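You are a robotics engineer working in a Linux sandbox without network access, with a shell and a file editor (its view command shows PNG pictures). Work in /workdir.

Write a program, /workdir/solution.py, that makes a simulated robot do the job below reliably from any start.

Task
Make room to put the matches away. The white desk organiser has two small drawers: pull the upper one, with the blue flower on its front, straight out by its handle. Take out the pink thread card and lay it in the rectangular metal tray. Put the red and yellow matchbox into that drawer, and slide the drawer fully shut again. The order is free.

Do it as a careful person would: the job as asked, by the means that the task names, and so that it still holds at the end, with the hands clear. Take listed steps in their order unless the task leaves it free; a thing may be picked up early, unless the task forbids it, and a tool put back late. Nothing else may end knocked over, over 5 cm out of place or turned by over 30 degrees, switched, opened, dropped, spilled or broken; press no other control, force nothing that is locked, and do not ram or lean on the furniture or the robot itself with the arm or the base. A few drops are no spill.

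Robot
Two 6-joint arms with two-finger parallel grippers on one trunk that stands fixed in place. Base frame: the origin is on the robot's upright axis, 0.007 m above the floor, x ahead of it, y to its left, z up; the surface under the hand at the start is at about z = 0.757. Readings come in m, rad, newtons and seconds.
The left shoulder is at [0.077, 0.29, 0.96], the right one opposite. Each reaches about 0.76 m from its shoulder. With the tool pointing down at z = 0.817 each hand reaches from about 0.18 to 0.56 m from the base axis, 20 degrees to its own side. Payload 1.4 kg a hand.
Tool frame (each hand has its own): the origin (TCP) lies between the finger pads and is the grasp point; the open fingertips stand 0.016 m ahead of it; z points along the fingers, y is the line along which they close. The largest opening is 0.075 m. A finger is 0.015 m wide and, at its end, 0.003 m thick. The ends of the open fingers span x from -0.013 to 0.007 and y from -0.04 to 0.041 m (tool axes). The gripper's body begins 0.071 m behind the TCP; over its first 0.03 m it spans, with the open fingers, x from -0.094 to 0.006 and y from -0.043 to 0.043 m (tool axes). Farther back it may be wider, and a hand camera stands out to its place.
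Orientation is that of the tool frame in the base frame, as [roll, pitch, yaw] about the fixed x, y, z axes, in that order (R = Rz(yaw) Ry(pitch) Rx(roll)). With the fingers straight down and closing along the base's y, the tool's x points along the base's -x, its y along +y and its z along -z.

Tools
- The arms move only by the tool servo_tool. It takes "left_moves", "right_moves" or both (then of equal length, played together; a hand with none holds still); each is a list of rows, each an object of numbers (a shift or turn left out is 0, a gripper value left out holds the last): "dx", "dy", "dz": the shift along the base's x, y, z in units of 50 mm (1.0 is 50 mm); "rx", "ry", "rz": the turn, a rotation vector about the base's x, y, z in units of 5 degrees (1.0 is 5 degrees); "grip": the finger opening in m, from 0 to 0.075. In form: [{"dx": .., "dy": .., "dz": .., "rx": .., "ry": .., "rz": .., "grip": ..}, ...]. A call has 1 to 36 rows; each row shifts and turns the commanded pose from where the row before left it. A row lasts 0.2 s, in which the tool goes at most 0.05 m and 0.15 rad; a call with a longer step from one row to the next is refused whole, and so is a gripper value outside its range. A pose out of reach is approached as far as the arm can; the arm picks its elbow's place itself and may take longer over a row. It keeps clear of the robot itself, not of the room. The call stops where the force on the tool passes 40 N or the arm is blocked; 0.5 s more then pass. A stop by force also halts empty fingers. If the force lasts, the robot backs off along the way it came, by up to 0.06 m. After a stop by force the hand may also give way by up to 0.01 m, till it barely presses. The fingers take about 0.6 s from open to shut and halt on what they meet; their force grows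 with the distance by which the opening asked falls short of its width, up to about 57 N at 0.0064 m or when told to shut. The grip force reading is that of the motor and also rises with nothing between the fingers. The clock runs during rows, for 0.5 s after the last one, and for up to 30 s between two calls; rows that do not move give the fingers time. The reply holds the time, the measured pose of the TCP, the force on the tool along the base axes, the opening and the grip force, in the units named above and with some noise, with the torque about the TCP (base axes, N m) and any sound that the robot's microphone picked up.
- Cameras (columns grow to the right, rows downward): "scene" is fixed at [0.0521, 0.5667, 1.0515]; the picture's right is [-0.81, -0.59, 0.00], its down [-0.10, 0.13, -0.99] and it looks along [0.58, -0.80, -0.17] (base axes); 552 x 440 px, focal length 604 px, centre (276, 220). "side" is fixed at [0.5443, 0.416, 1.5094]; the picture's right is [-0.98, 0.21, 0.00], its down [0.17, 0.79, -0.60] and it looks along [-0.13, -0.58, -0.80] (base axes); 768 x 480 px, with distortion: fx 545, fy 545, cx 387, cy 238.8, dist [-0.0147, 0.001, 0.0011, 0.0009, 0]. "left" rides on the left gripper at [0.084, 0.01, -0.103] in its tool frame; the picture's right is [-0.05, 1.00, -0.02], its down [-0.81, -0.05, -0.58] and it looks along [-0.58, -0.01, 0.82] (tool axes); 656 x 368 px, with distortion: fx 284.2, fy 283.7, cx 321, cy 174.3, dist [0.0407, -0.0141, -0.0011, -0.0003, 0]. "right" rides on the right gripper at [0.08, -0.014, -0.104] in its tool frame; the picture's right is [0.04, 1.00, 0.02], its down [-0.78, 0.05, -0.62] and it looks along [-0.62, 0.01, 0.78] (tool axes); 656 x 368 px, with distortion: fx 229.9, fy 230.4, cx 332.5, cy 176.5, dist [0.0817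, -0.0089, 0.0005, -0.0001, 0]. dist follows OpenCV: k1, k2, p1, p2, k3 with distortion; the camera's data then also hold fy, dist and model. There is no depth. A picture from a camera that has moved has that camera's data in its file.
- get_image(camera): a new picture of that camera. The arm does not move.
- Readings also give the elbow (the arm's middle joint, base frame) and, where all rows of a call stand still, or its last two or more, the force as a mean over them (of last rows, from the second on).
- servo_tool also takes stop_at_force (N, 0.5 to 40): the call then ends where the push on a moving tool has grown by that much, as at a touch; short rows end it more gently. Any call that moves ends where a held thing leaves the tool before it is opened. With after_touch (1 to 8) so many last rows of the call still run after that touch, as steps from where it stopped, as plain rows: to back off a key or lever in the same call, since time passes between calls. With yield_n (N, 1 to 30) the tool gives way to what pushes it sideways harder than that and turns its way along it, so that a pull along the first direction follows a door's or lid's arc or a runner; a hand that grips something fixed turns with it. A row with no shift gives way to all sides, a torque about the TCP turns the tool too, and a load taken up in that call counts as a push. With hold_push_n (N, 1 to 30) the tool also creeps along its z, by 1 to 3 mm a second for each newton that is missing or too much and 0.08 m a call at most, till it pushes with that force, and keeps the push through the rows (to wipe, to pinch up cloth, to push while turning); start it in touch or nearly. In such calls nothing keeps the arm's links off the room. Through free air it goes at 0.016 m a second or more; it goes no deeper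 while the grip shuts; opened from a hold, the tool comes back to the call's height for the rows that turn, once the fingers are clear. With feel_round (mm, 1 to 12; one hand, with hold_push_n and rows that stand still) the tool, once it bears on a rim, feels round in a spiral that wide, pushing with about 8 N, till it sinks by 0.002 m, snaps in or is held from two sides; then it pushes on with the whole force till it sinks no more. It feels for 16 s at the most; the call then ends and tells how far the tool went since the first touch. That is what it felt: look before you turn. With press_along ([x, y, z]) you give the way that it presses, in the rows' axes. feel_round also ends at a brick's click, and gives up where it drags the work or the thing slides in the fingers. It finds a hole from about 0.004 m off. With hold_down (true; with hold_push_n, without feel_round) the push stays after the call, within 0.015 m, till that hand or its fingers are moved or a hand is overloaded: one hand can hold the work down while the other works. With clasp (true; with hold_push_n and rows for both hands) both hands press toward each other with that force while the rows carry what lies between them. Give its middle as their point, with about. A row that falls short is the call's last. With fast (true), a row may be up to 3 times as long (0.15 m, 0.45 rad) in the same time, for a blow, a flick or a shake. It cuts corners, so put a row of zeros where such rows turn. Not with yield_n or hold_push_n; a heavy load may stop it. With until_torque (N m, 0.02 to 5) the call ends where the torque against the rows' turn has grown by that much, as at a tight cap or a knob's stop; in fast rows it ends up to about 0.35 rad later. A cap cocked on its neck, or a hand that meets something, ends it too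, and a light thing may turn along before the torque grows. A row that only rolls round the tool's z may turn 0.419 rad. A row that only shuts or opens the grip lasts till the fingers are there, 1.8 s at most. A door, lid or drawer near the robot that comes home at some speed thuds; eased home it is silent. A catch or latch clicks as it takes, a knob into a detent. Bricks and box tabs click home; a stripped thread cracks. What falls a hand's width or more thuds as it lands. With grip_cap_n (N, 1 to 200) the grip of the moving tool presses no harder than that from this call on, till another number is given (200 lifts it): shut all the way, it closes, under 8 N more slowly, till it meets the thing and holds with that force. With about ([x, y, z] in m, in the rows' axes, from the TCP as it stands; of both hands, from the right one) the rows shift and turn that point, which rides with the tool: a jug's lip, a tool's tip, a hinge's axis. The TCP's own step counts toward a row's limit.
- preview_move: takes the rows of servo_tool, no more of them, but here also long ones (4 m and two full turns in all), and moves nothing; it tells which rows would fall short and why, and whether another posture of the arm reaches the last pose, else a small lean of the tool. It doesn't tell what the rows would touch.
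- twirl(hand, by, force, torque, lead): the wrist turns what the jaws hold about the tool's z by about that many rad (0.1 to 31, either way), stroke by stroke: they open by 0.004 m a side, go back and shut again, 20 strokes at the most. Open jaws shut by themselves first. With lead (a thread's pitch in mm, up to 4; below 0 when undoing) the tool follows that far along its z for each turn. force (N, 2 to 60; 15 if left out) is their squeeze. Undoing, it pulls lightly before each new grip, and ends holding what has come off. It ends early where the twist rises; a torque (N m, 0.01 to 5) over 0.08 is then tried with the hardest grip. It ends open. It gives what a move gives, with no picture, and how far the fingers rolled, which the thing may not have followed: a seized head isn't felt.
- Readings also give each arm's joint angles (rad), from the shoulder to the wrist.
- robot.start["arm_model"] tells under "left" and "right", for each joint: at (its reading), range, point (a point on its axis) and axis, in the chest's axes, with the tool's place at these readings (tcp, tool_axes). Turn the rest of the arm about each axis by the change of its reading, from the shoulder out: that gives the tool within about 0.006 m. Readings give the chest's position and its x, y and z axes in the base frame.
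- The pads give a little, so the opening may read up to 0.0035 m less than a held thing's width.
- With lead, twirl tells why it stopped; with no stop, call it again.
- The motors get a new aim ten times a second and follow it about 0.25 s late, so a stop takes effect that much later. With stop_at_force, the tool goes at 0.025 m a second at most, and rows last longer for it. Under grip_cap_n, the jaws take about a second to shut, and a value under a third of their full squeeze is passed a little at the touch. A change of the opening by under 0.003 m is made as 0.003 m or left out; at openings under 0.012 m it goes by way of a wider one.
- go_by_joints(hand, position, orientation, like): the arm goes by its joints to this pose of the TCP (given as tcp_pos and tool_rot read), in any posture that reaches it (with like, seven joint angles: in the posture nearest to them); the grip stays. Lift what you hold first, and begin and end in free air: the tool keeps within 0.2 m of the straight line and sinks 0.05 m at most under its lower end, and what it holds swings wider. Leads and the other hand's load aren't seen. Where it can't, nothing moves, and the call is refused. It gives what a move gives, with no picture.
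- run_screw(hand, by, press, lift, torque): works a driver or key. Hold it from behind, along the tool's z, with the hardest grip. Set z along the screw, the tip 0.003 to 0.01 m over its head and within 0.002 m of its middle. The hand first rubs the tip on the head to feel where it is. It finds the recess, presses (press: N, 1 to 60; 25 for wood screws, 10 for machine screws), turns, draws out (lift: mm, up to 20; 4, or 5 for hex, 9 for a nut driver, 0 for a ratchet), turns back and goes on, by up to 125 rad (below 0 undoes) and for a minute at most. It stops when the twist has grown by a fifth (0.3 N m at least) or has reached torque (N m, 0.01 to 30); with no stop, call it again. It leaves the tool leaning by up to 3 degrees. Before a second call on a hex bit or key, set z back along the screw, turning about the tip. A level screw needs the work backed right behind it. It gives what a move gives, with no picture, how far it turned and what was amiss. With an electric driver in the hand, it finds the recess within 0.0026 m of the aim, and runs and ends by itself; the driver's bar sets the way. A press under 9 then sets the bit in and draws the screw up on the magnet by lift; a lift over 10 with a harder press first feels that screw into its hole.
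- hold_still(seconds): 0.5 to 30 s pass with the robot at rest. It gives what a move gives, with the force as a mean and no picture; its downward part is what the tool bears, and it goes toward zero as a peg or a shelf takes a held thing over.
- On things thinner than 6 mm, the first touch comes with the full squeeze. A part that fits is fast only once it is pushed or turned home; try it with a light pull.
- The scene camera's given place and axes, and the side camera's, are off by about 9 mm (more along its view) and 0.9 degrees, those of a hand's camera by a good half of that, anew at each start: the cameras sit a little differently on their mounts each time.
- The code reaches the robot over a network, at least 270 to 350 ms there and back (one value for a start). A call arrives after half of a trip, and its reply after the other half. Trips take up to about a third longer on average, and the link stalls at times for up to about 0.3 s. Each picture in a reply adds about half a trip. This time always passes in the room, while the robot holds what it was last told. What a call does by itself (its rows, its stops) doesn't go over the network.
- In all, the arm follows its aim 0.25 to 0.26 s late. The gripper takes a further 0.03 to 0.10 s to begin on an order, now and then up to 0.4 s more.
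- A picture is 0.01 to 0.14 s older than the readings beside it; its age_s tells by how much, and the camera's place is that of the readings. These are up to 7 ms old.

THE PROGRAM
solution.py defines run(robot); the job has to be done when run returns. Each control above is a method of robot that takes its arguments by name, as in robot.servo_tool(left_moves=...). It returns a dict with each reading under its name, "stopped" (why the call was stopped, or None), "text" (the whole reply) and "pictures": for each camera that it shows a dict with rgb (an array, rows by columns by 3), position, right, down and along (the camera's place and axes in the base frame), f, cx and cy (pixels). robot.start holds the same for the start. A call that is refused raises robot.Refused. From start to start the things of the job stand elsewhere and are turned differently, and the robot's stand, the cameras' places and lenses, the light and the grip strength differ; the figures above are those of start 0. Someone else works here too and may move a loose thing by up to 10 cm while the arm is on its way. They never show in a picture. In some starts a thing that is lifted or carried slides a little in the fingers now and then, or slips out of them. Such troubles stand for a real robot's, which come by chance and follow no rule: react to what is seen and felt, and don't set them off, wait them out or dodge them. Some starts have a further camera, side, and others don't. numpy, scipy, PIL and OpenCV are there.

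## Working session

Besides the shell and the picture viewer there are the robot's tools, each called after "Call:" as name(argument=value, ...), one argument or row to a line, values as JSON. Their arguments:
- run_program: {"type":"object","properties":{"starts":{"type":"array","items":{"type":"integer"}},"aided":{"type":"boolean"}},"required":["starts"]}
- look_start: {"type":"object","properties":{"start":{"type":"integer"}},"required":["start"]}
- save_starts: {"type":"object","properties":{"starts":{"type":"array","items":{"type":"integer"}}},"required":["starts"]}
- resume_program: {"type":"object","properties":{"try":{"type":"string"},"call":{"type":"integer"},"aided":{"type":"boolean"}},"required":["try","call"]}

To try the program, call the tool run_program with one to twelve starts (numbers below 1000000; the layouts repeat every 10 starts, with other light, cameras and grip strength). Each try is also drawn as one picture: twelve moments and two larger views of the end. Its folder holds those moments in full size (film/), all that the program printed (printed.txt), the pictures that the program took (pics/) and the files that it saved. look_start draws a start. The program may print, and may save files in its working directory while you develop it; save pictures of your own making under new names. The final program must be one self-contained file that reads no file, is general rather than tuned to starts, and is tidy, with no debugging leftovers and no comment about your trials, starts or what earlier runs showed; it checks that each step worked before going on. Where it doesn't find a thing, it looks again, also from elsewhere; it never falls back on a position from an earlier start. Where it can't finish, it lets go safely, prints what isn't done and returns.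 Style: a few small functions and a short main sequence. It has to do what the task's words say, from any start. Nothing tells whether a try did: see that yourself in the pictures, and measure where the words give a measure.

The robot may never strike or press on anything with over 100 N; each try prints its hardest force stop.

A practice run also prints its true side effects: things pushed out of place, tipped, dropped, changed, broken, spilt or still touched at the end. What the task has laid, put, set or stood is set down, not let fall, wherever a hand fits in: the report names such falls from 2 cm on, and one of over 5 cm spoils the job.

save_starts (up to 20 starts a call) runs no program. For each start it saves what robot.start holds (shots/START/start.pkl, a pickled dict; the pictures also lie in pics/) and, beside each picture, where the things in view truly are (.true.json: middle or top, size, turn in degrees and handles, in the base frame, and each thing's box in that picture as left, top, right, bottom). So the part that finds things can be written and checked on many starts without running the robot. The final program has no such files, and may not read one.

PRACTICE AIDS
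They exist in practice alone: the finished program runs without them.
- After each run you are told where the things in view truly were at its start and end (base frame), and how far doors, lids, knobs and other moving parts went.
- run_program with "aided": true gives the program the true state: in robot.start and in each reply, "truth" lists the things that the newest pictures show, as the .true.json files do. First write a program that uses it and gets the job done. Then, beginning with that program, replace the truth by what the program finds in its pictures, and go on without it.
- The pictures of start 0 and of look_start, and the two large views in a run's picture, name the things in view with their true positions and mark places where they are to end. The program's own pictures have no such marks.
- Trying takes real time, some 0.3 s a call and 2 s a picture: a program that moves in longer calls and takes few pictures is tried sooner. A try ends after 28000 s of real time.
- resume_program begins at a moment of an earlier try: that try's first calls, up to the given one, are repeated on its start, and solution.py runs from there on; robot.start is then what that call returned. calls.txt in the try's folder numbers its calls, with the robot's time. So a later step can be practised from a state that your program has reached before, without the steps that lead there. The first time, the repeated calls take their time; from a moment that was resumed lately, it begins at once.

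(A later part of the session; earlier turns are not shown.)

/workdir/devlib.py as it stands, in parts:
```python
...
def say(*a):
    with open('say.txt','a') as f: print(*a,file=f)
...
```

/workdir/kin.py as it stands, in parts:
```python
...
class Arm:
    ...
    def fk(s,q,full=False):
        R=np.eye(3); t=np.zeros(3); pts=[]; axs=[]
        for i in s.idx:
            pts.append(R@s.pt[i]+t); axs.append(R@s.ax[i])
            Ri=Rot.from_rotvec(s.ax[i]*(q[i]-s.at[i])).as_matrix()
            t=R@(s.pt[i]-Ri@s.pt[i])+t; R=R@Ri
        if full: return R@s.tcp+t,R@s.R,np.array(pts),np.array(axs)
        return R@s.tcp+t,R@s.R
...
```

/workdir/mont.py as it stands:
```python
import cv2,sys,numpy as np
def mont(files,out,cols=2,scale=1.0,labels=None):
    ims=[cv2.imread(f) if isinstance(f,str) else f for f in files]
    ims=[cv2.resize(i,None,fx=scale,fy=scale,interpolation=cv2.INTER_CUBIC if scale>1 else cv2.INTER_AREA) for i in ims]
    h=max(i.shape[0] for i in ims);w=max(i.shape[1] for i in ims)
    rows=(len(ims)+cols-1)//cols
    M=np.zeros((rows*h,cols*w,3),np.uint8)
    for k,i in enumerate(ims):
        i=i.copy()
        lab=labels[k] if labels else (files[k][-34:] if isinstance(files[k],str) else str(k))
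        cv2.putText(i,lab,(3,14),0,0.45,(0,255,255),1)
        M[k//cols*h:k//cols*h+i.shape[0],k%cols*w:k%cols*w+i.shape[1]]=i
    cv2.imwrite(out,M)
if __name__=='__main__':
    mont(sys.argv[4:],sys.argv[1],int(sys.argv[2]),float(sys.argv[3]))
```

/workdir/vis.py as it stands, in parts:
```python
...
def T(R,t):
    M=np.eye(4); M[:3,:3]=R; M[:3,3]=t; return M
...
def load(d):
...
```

View /workdir/v/a.png

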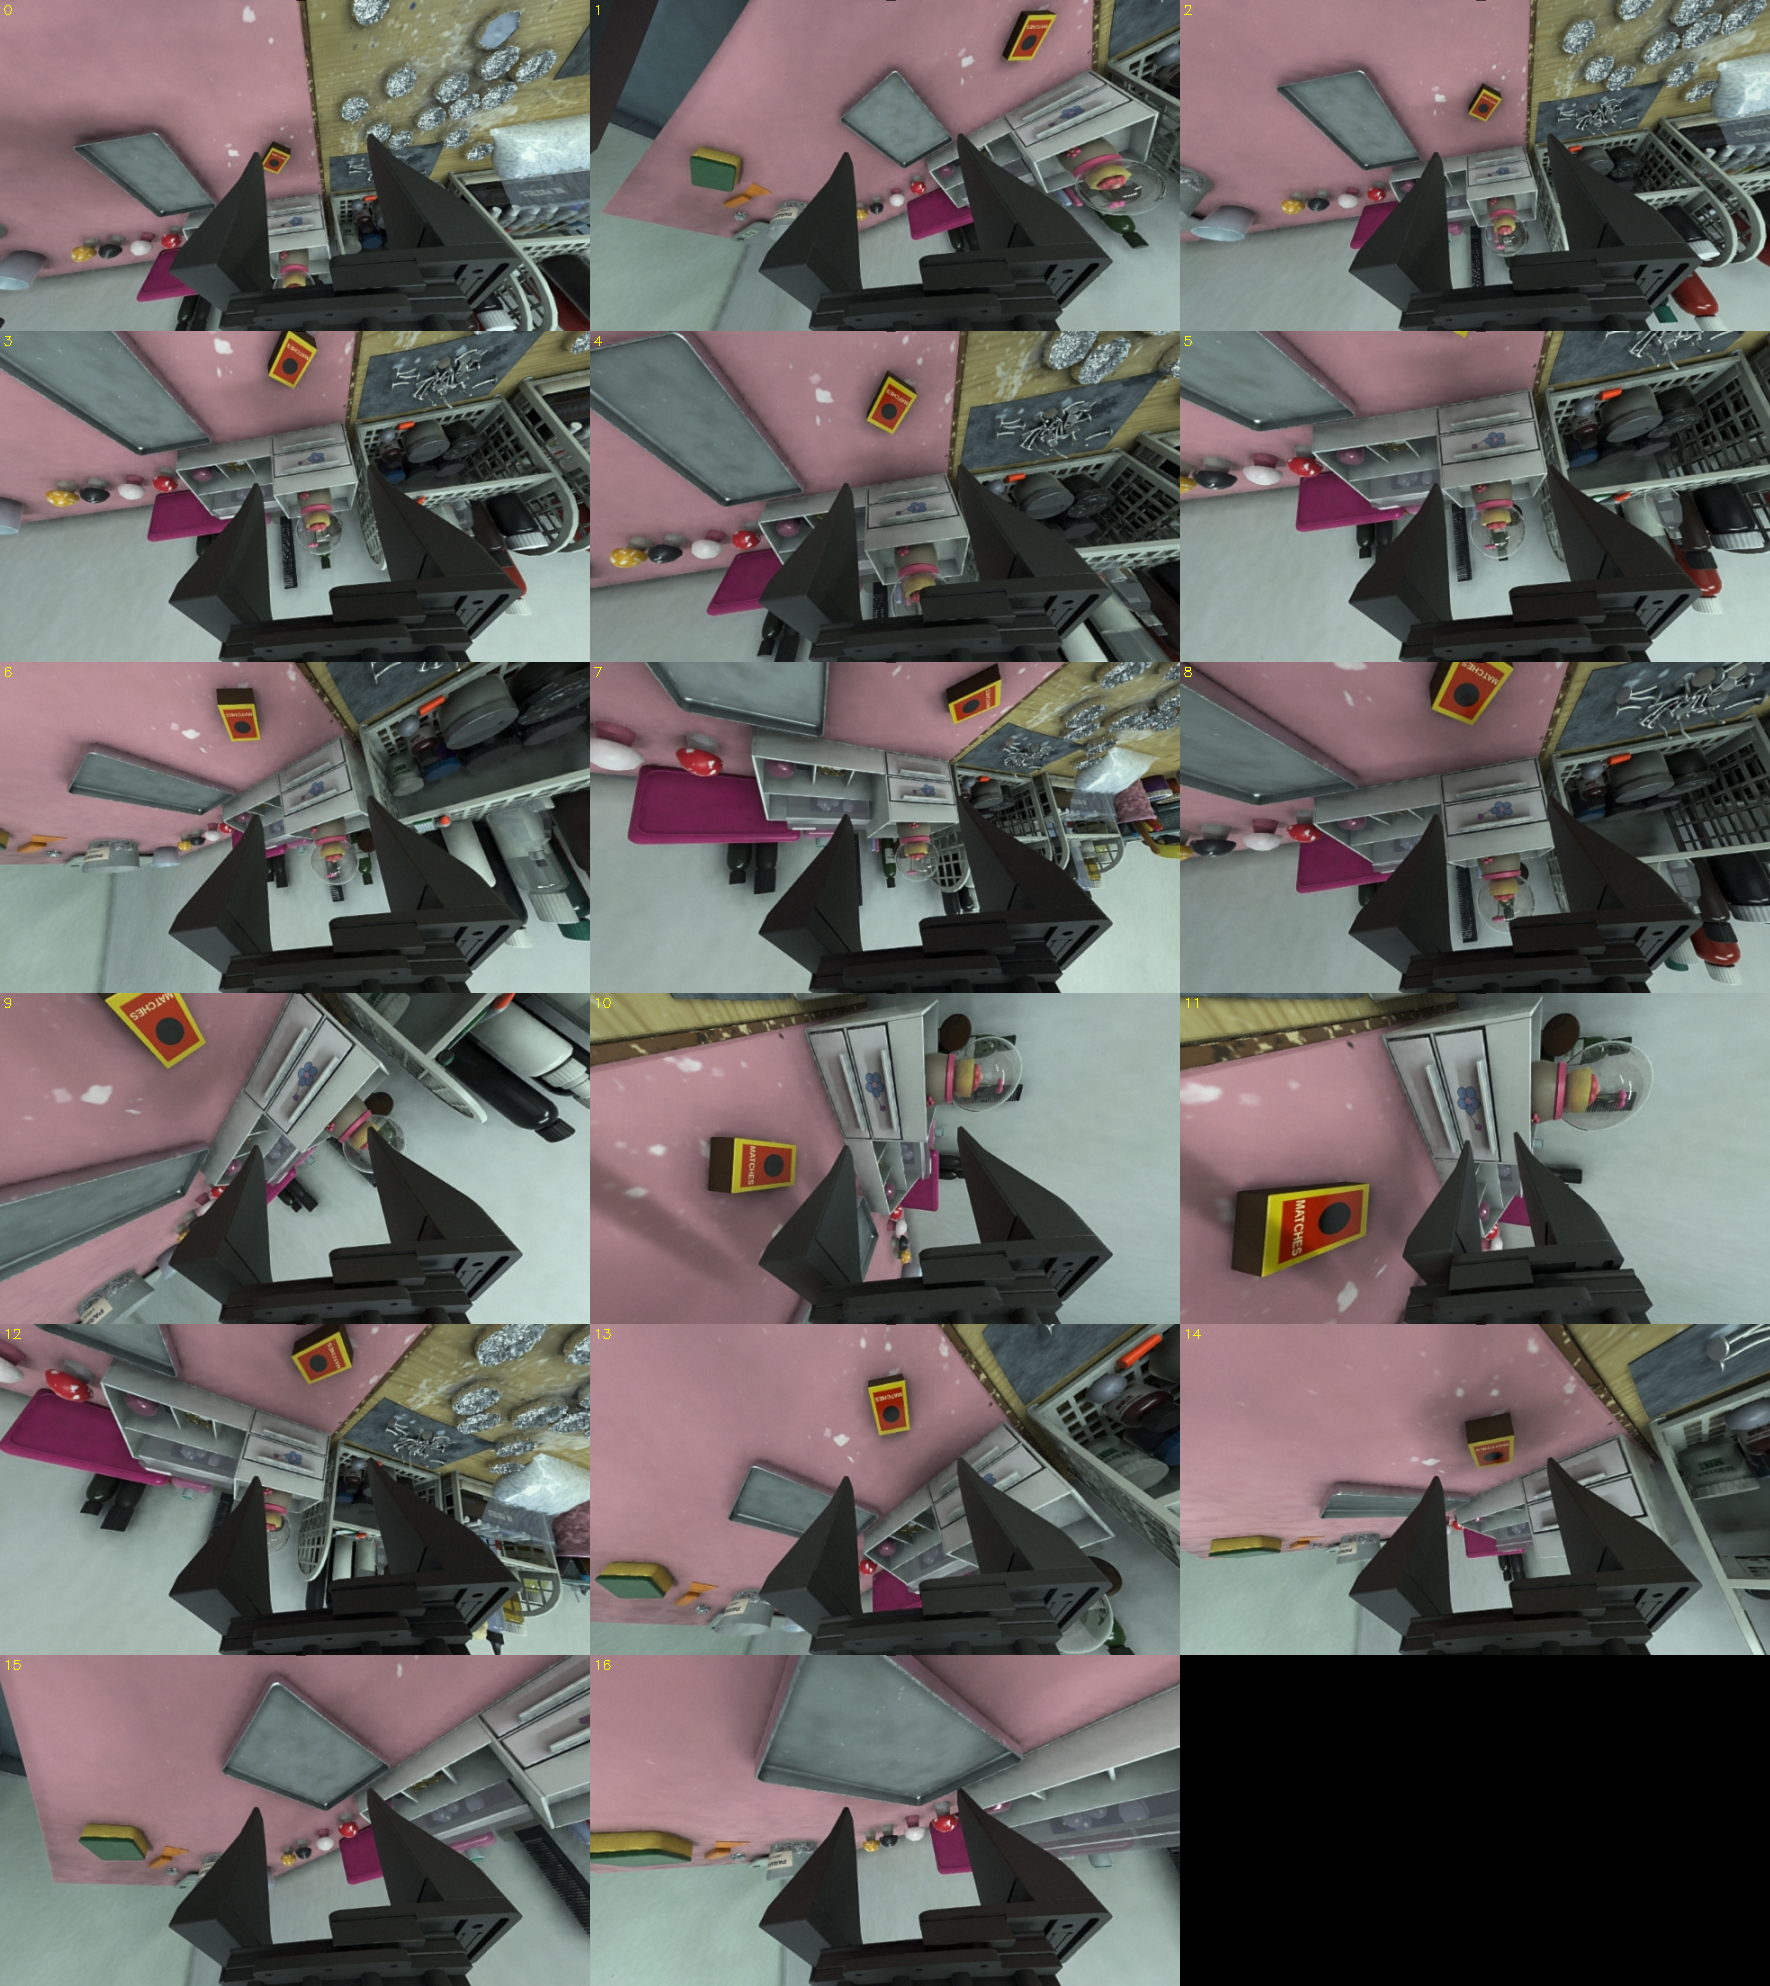

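View /workdir/runs/004_start11/film.png

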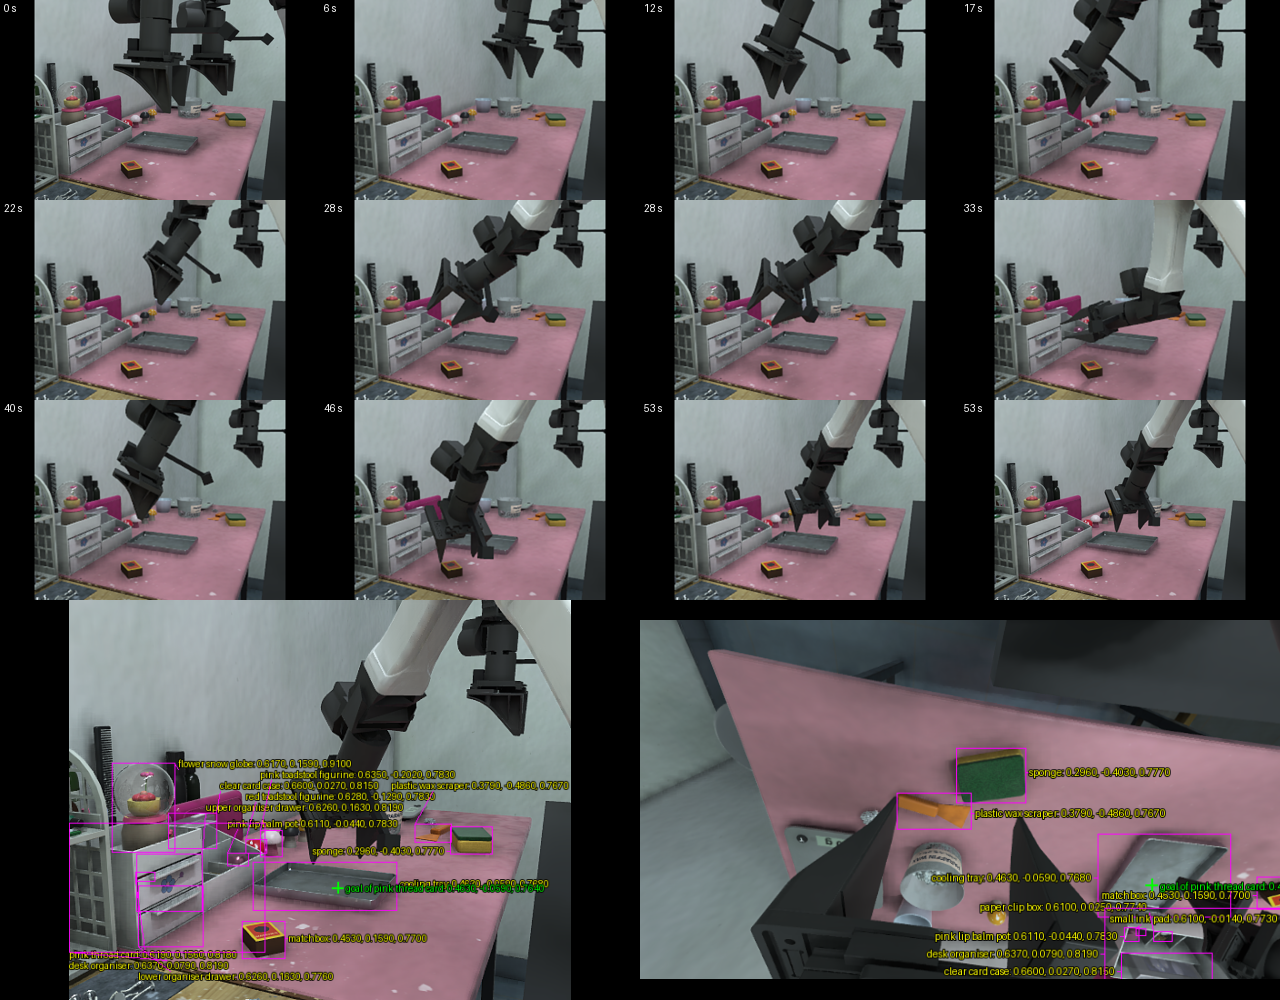

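```bash
cd /workdir; cat > m6.py <<'E'
from vis import *
from kin import Arm
import re,sys
for d in ['runs/004_start11','runs/004_start12','runs/004_start15']:
    L=pickle.load(open(d+'/log.pkl','rb')); A=Arm(L[0][1],'left')
    lines=[l for l in open(d+'/say.txt') if 'err mm' in l]
    rs=[r for t,r in L[1:] if 'left_tcp_pos' in r]
    q0=np.array(L[0][1]['left_joint angles']); print(d)
    for l,r in zip(lines[1:],rs[1:]):
        a=[np.array(x.split(),float) for x in re.findall(r'\[([^\]]*)\]',l)[:3]]
        q=np.array(r['left_joint angles']); pp,RR,pts,axs=A.fk(q,True); J=np.c_[np.cross(axs,pp-pts),axs].T
        e=np.linalg.solve(J,np.r_[a[1]/1000,np.radians(a[2])])
        tau=J.T@np.r_[r['left_wrist_force'],r['left_wrist_torque']]
        print('dq',np.degrees(q-q0)[A.idx].round(0),'err',np.degrees(e).round(2),'tau',tau.round(2)); q0=q
print(L[3][1]['text'])
E
python3 m6.py
```

```text
runs/004_start11
dq [ 32.  20. -37.   8.   2.   2.] err [-0.32 -0.29  0.26 -0.21 -0.16  0.3 ] tau [-0.28  0.97  2.89  2.43  0.15 -0.12]
dq [-23. -15.  21.  -5.   1.   6.] err [ 0.3   0.56 -0.55  0.31 -0.23 -0.  ] tau [ 0.24 -0.53 -2.22 -1.73 -0.09  0.06]
dq [ -1.  -2.  11. -25.   6.  -2.] err [ 0.33  1.14 -1.04  0.73 -0.16  0.34] tau [ 0.04 -0.1  -0.74 -0.59 -0.04 -0.07]
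dq [ -4.  25. -28.  21.  -7.  -2.] err [ 0.16 -0.12 -0.57  0.56  0.27  0.11] tau [ 0.75  1.24  2.24  1.57 -0.22  0.02]
dq [  3. -21.  35. -41.  10.  -0.] err [-0.34  0.66 -0.67  0.71 -0.46  0.36] tau [-0.2   0.   -0.85 -0.7   0.01  0.06]
dq [-16. -12.  14.  -2. -25. -39.] err [ 0.25  0.42 -0.54  0.01  0.58  0.33] tau [ 0.19 -0.38 -1.29 -0.9  -0.06  0.03]
dq [ 37.  27. -38.  31.  46.  88.] err [-0.32 -1.06  1.04 -0.49 -0.61 -0.63] tau [-0.6   0.88  2.07  1.5   0.05 -0.3 ]
dq [-20. -11.  32. -40. -20. -50.] err [0.04 0.37 0.08 0.38 0.29 0.23] tau [ 0.08  0.43 -0.45 -0.47 -0.03  0.06]
dq [  8.  -8.  17. -28.  12. -45.] err [-0.1   0.6  -0.19  0.27  0.01  0.29] tau [ 0.02 -0.01 -1.05 -0.54 -0.21 -0.01]
dq [  6.  17.  15. -50.   9. -51.] err [-0.34 -0.44 -0.31  0.54 -0.31  0.43] tau [-0.1  -1.29 -0.98 -0.57  0.08 -0.11]
dq [ -4.   9. -10.   0.  -4.  -2.] err [ 0.08 -0.69  0.6  -0.1   0.35  0.18] tau [-0.03 -1.31 -0.2  -0.44  0.39 -0.1 ]
dq [  6. -23.  13.  12.   6.   3.] err [-0.4   0.42 -0.04 -0.65 -0.44 -0.31] tau [-0.18  1.53  0.51  0.47 -0.44  0.15]
dq [-17.  -8. -33.  81. -25. 124.] err [ 0.13  0.56 -0.39 -0.3   0.11 -0.3 ] tau [ 0.48 -0.08 -1.2  -0.99 -0.16  0.16]
dq [  0.  31. -42.  34. -12. -67.] err [-0.24 -0.49  0.1   0.17 -0.04  0.06] tau [-0.21  0.5   1.72  1.44  0.03  0.15]
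dq [ -7. -20.  55. -62. -13.  -3.] err [ 0.27  0.52 -0.29  0.28  0.16  0.29] tau [-0.17  0.12 -1.11 -0.75  0.17 -0.03]
dq [  2.  -2. -15.  17.   1.   1.] err [-0.36  0.78  0.16  0.07 -0.61 -0.54] tau [-0.33  1.2   1.28  0.47  0.17 -0.07]
dq [ 26.  14. -28.  25.  14.  21.] err [-0.12 -0.98  1.11 -0.41 -0.57 -0.22] tau [ 0.03  1.75  3.23  2.06 -0.   -0.08]
dq [  0.   7.  12. -34.   0.   0.] err [-0.15 -0.93 -0.12  0.47 -0.54 -0.07] tau [-0.22 -1.37 -1.81 -0.92  0.04 -0.07]
runs/004_start12
dq [ 41.  31. -40.   1.   1.  11.] err [-0.22 -0.91  0.77 -0.59 -0.42  0.05] tau [ 0.13  1.16  1.8   1.1  -0.1  -0.02]
dq [-23. -14.  20.  -5.   1.   6.] err [-0.25  0.47 -0.37  0.26 -0.13 -0.61] tau [ 0.15 -0.13 -0.67 -0.53 -0.05 -0.  ]
dq [ -0.  -3.  12. -25.   6.  -1.] err [ 0.23  0.41  0.07  0.11 -0.12  0.48] tau [ 0.28 -0.78 -2.2  -1.48 -0.1   0.17]
dq [-19.  20. -22.  20.  -8. -17.] err [-0.21 -0.75  0.17 -0.2   0.14  0.11] tau [-0.12  0.48  1.55  1.26  0.05  0.02]
dq [  1. -21.  33. -41.   1.  -0.] err [-0.18  0.58 -0.46  0.37 -0.29  0.09] tau [-0.23  0.06 -0.8  -0.64  0.07 -0.01]
dq [-19.  -4.   2.   9. -26. -43.] err [-0.07 -0.05 -0.33  0.28  0.2  -0.01] tau [ 1.08  1.08  2.56  1.55 -0.32  0.31]
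dq [ 44.   8. -10.   8.  53.  92.] err [-0.22 -0.42  0.44 -0.47 -0.44 -0.58] tau [-0.61  0.33  1.39  1.    0.16 -0.18]
dq [-25.  -2.  16. -29. -26. -50.] err [-0.07 -1.16  0.14  0.23  0.43 -0.02] tau [ 0.57 -0.72 -1.23 -0.62 -0.21  0.13]
dq [  6. -10.  20. -28.   6. -42.] err [-0.28  0.63 -0.52  0.73  0.15  0.16] tau [-0.07  0.04 -1.61 -0.85 -0.17 -0.07]
dq [  5.  20.  19. -57.   5. -47.] err [-0.25 -0.5  -0.06  0.14 -0.07 -0.02] tau [-0.28 -1.38 -1.02 -0.74  0.19 -0.18]
dq [ -3.  10. -12.   1.  -2.  -1.] err [-0.32 -0.86  0.35 -0.42 -0.03  0.03] tau [-0.11 -0.52  0.36 -0.22  0.23 -0.01]
dq [  3. -28.  14.  15.   3.   1.] err [-0.44  0.33 -0.09 -0.29 -0.62 -0.22] tau [-0.15  1.3  -0.28  0.37 -0.37  0.06]
dq [-15.  -3. -41.  85. -14. 115.] err [ 0.1  -0.76  1.02 -0.72  0.29 -0.41] tau [ 0.37  0.8   2.11  1.28 -0.09 -0.13]
dq [ 20.  30. -36.  30.  -1. -29.] err [-0.25 -1.14  1.45 -1.   -0.35  0.16] tau [-0.03  0.54  1.67  1.28 -0.07  0.05]
dq [  0. -21.  54. -62.   1.  -0.] err [-0.1   0.47  0.02 -0.21 -0.09 -0.17] tau [-0.14 -0.24 -1.61 -0.96  0.07 -0.01]
dq [ -0.  -2. -16.  18.  -0.  -0.] err [-0.15  0.43  1.03 -0.66 -0.25 -0.21] tau [-0.2   1.2   1.9   0.89  0.1  -0.03]
dq [29. -1. -6. 21. -0. -1.] err [-0.08 -0.62  1.57 -1.23  0.08  0.11] tau [-0.    0.6   1.5   0.87  0.01  0.01]
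dq [  0.  10.  12. -37.   0.   0.] err [ 0.17 -1.01  0.17  0.26  0.27  0.25] tau [ 0.19 -0.42 -0.28 -0.05 -0.06  0.02]
runs/004_start15
dq [ 40.  30. -48.  10.   1.  10.] err [-0.2  -0.45  0.16 -0.22 -0.27  0.29] tau [-0.22 -0.69 -1.73 -1.35 -0.02  0.13]
dq [-23. -14.  21.  -5.   1.   6.] err [ 0.06  0.56 -0.39  0.09 -0.09 -0.13] tau [ 0.17 -0.13 -1.1  -0.96 -0.06  0.05]
dq [ -0.  -2.  11. -25.   6.  -2.] err [ 0.2   0.52 -0.66  0.52 -0.37  0.27] tau [ 0.67 -0.33 -1.48 -1.13 -0.35  0.22]
dq [ -8.  27. -30.  21.  -7.  -6.] err [ 0.09 -1.12  1.1  -0.43  0.23  0.28] tau [ 0.07  0.76  1.65  1.29  0.   -0.01]
dq [  2. -21.  35. -42.   7.  -0.] err [-0.25  0.82 -0.68  0.64 -0.17  0.27] tau [-0.01  0.02 -1.2  -0.97 -0.03  0.1 ]
dq [-16.  -9.  11.   0. -25. -39.] err [ 0.21  0.69 -0.41 -0.61  0.4   0.51] tau [ 0.01 -0.5  -1.51 -0.99 -0.04 -0.03]
dq [ 38.  21. -30.  26.  48.  88.] err [-0.09 -0.67  0.5  -0.22 -0.3  -0.28] tau [-1.41  0.9   2.67  2.03  0.4  -0.42]
dq [-21.  -7.  27. -37. -22. -49.] err [ 0.04  0.59 -0.06 -0.03  0.34  0.33] tau [ 0.36 -0.27 -1.52 -1.02 -0.12  0.11]
dq [  8.  -9.  19. -28.   9. -44.] err [-0.27  0.67 -0.55  0.83 -0.39  0.5 ] tau [-0.49  0.24  0.2   0.06  0.1   0.06]
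dq [  5.  17.  16. -51.   8. -50.] err [-0.19 -0.88 -0.29  1.05 -0.04  0.47] tau [-0.42 -1.48 -0.73 -0.63  0.35 -0.12]
dq [ -4.   9. -11.   1.  -4.  -2.] err [-0.06 -0.92  0.33 -0.01 -0.25  0.25] tau [ 0.09 -1.33 -0.29 -0.53  0.29 -0.1 ]
dq [  6. -23.  14.  10.   5.   2.] err [-0.28  0.46 -0.11 -0.58 -0.52 -0.4 ] tau [-0.04  1.31  0.14  0.37 -0.42  0.1 ]
dq [-16.  -7. -35.  83. -21. 122.] err [ 0.24  0.49  0.31 -0.13  0.33 -0.28] tau [ 0.22  0.76  0.88  0.31 -0.04 -0.05]
dq [  8.  -0.   2.  21.  -5. -15.] err [-0.24 -0.51 -0.69  0.14  0.28  0.32] tau [-0.25 -0.37 -0.22  0.06  0.15  0.02]
dq [ 15. -16.  39. -44.  19.   9.] err [-1.21  0.19 -1.91  2.75 -1.61 -1.09] tau [ 0.08 -0.57 -1.59 -0.84 -0.07  0.07]
dq [ -5.  -5. -13.  17.  -2.  -4.] err [ 0.42 -0.5   1.27 -0.68  0.57  0.67] tau [ 0.17  1.04  1.17  0.16 -0.22  0.05]
dq [ 23.  19. -24.  12. -19. -31.] err [-0.14 -1.06  1.28 -1.19  0.24  0.68] tau [-0.55  0.77  2.45  1.59  0.24  0.07]
dq [  0.  11.  12. -38.   0.   0.] err [-0.01 -0.99  0.62 -0.73  0.16  0.65] tau [ 0.09 -0.4  -0.    0.11 -0.02  0.05]
taken
```

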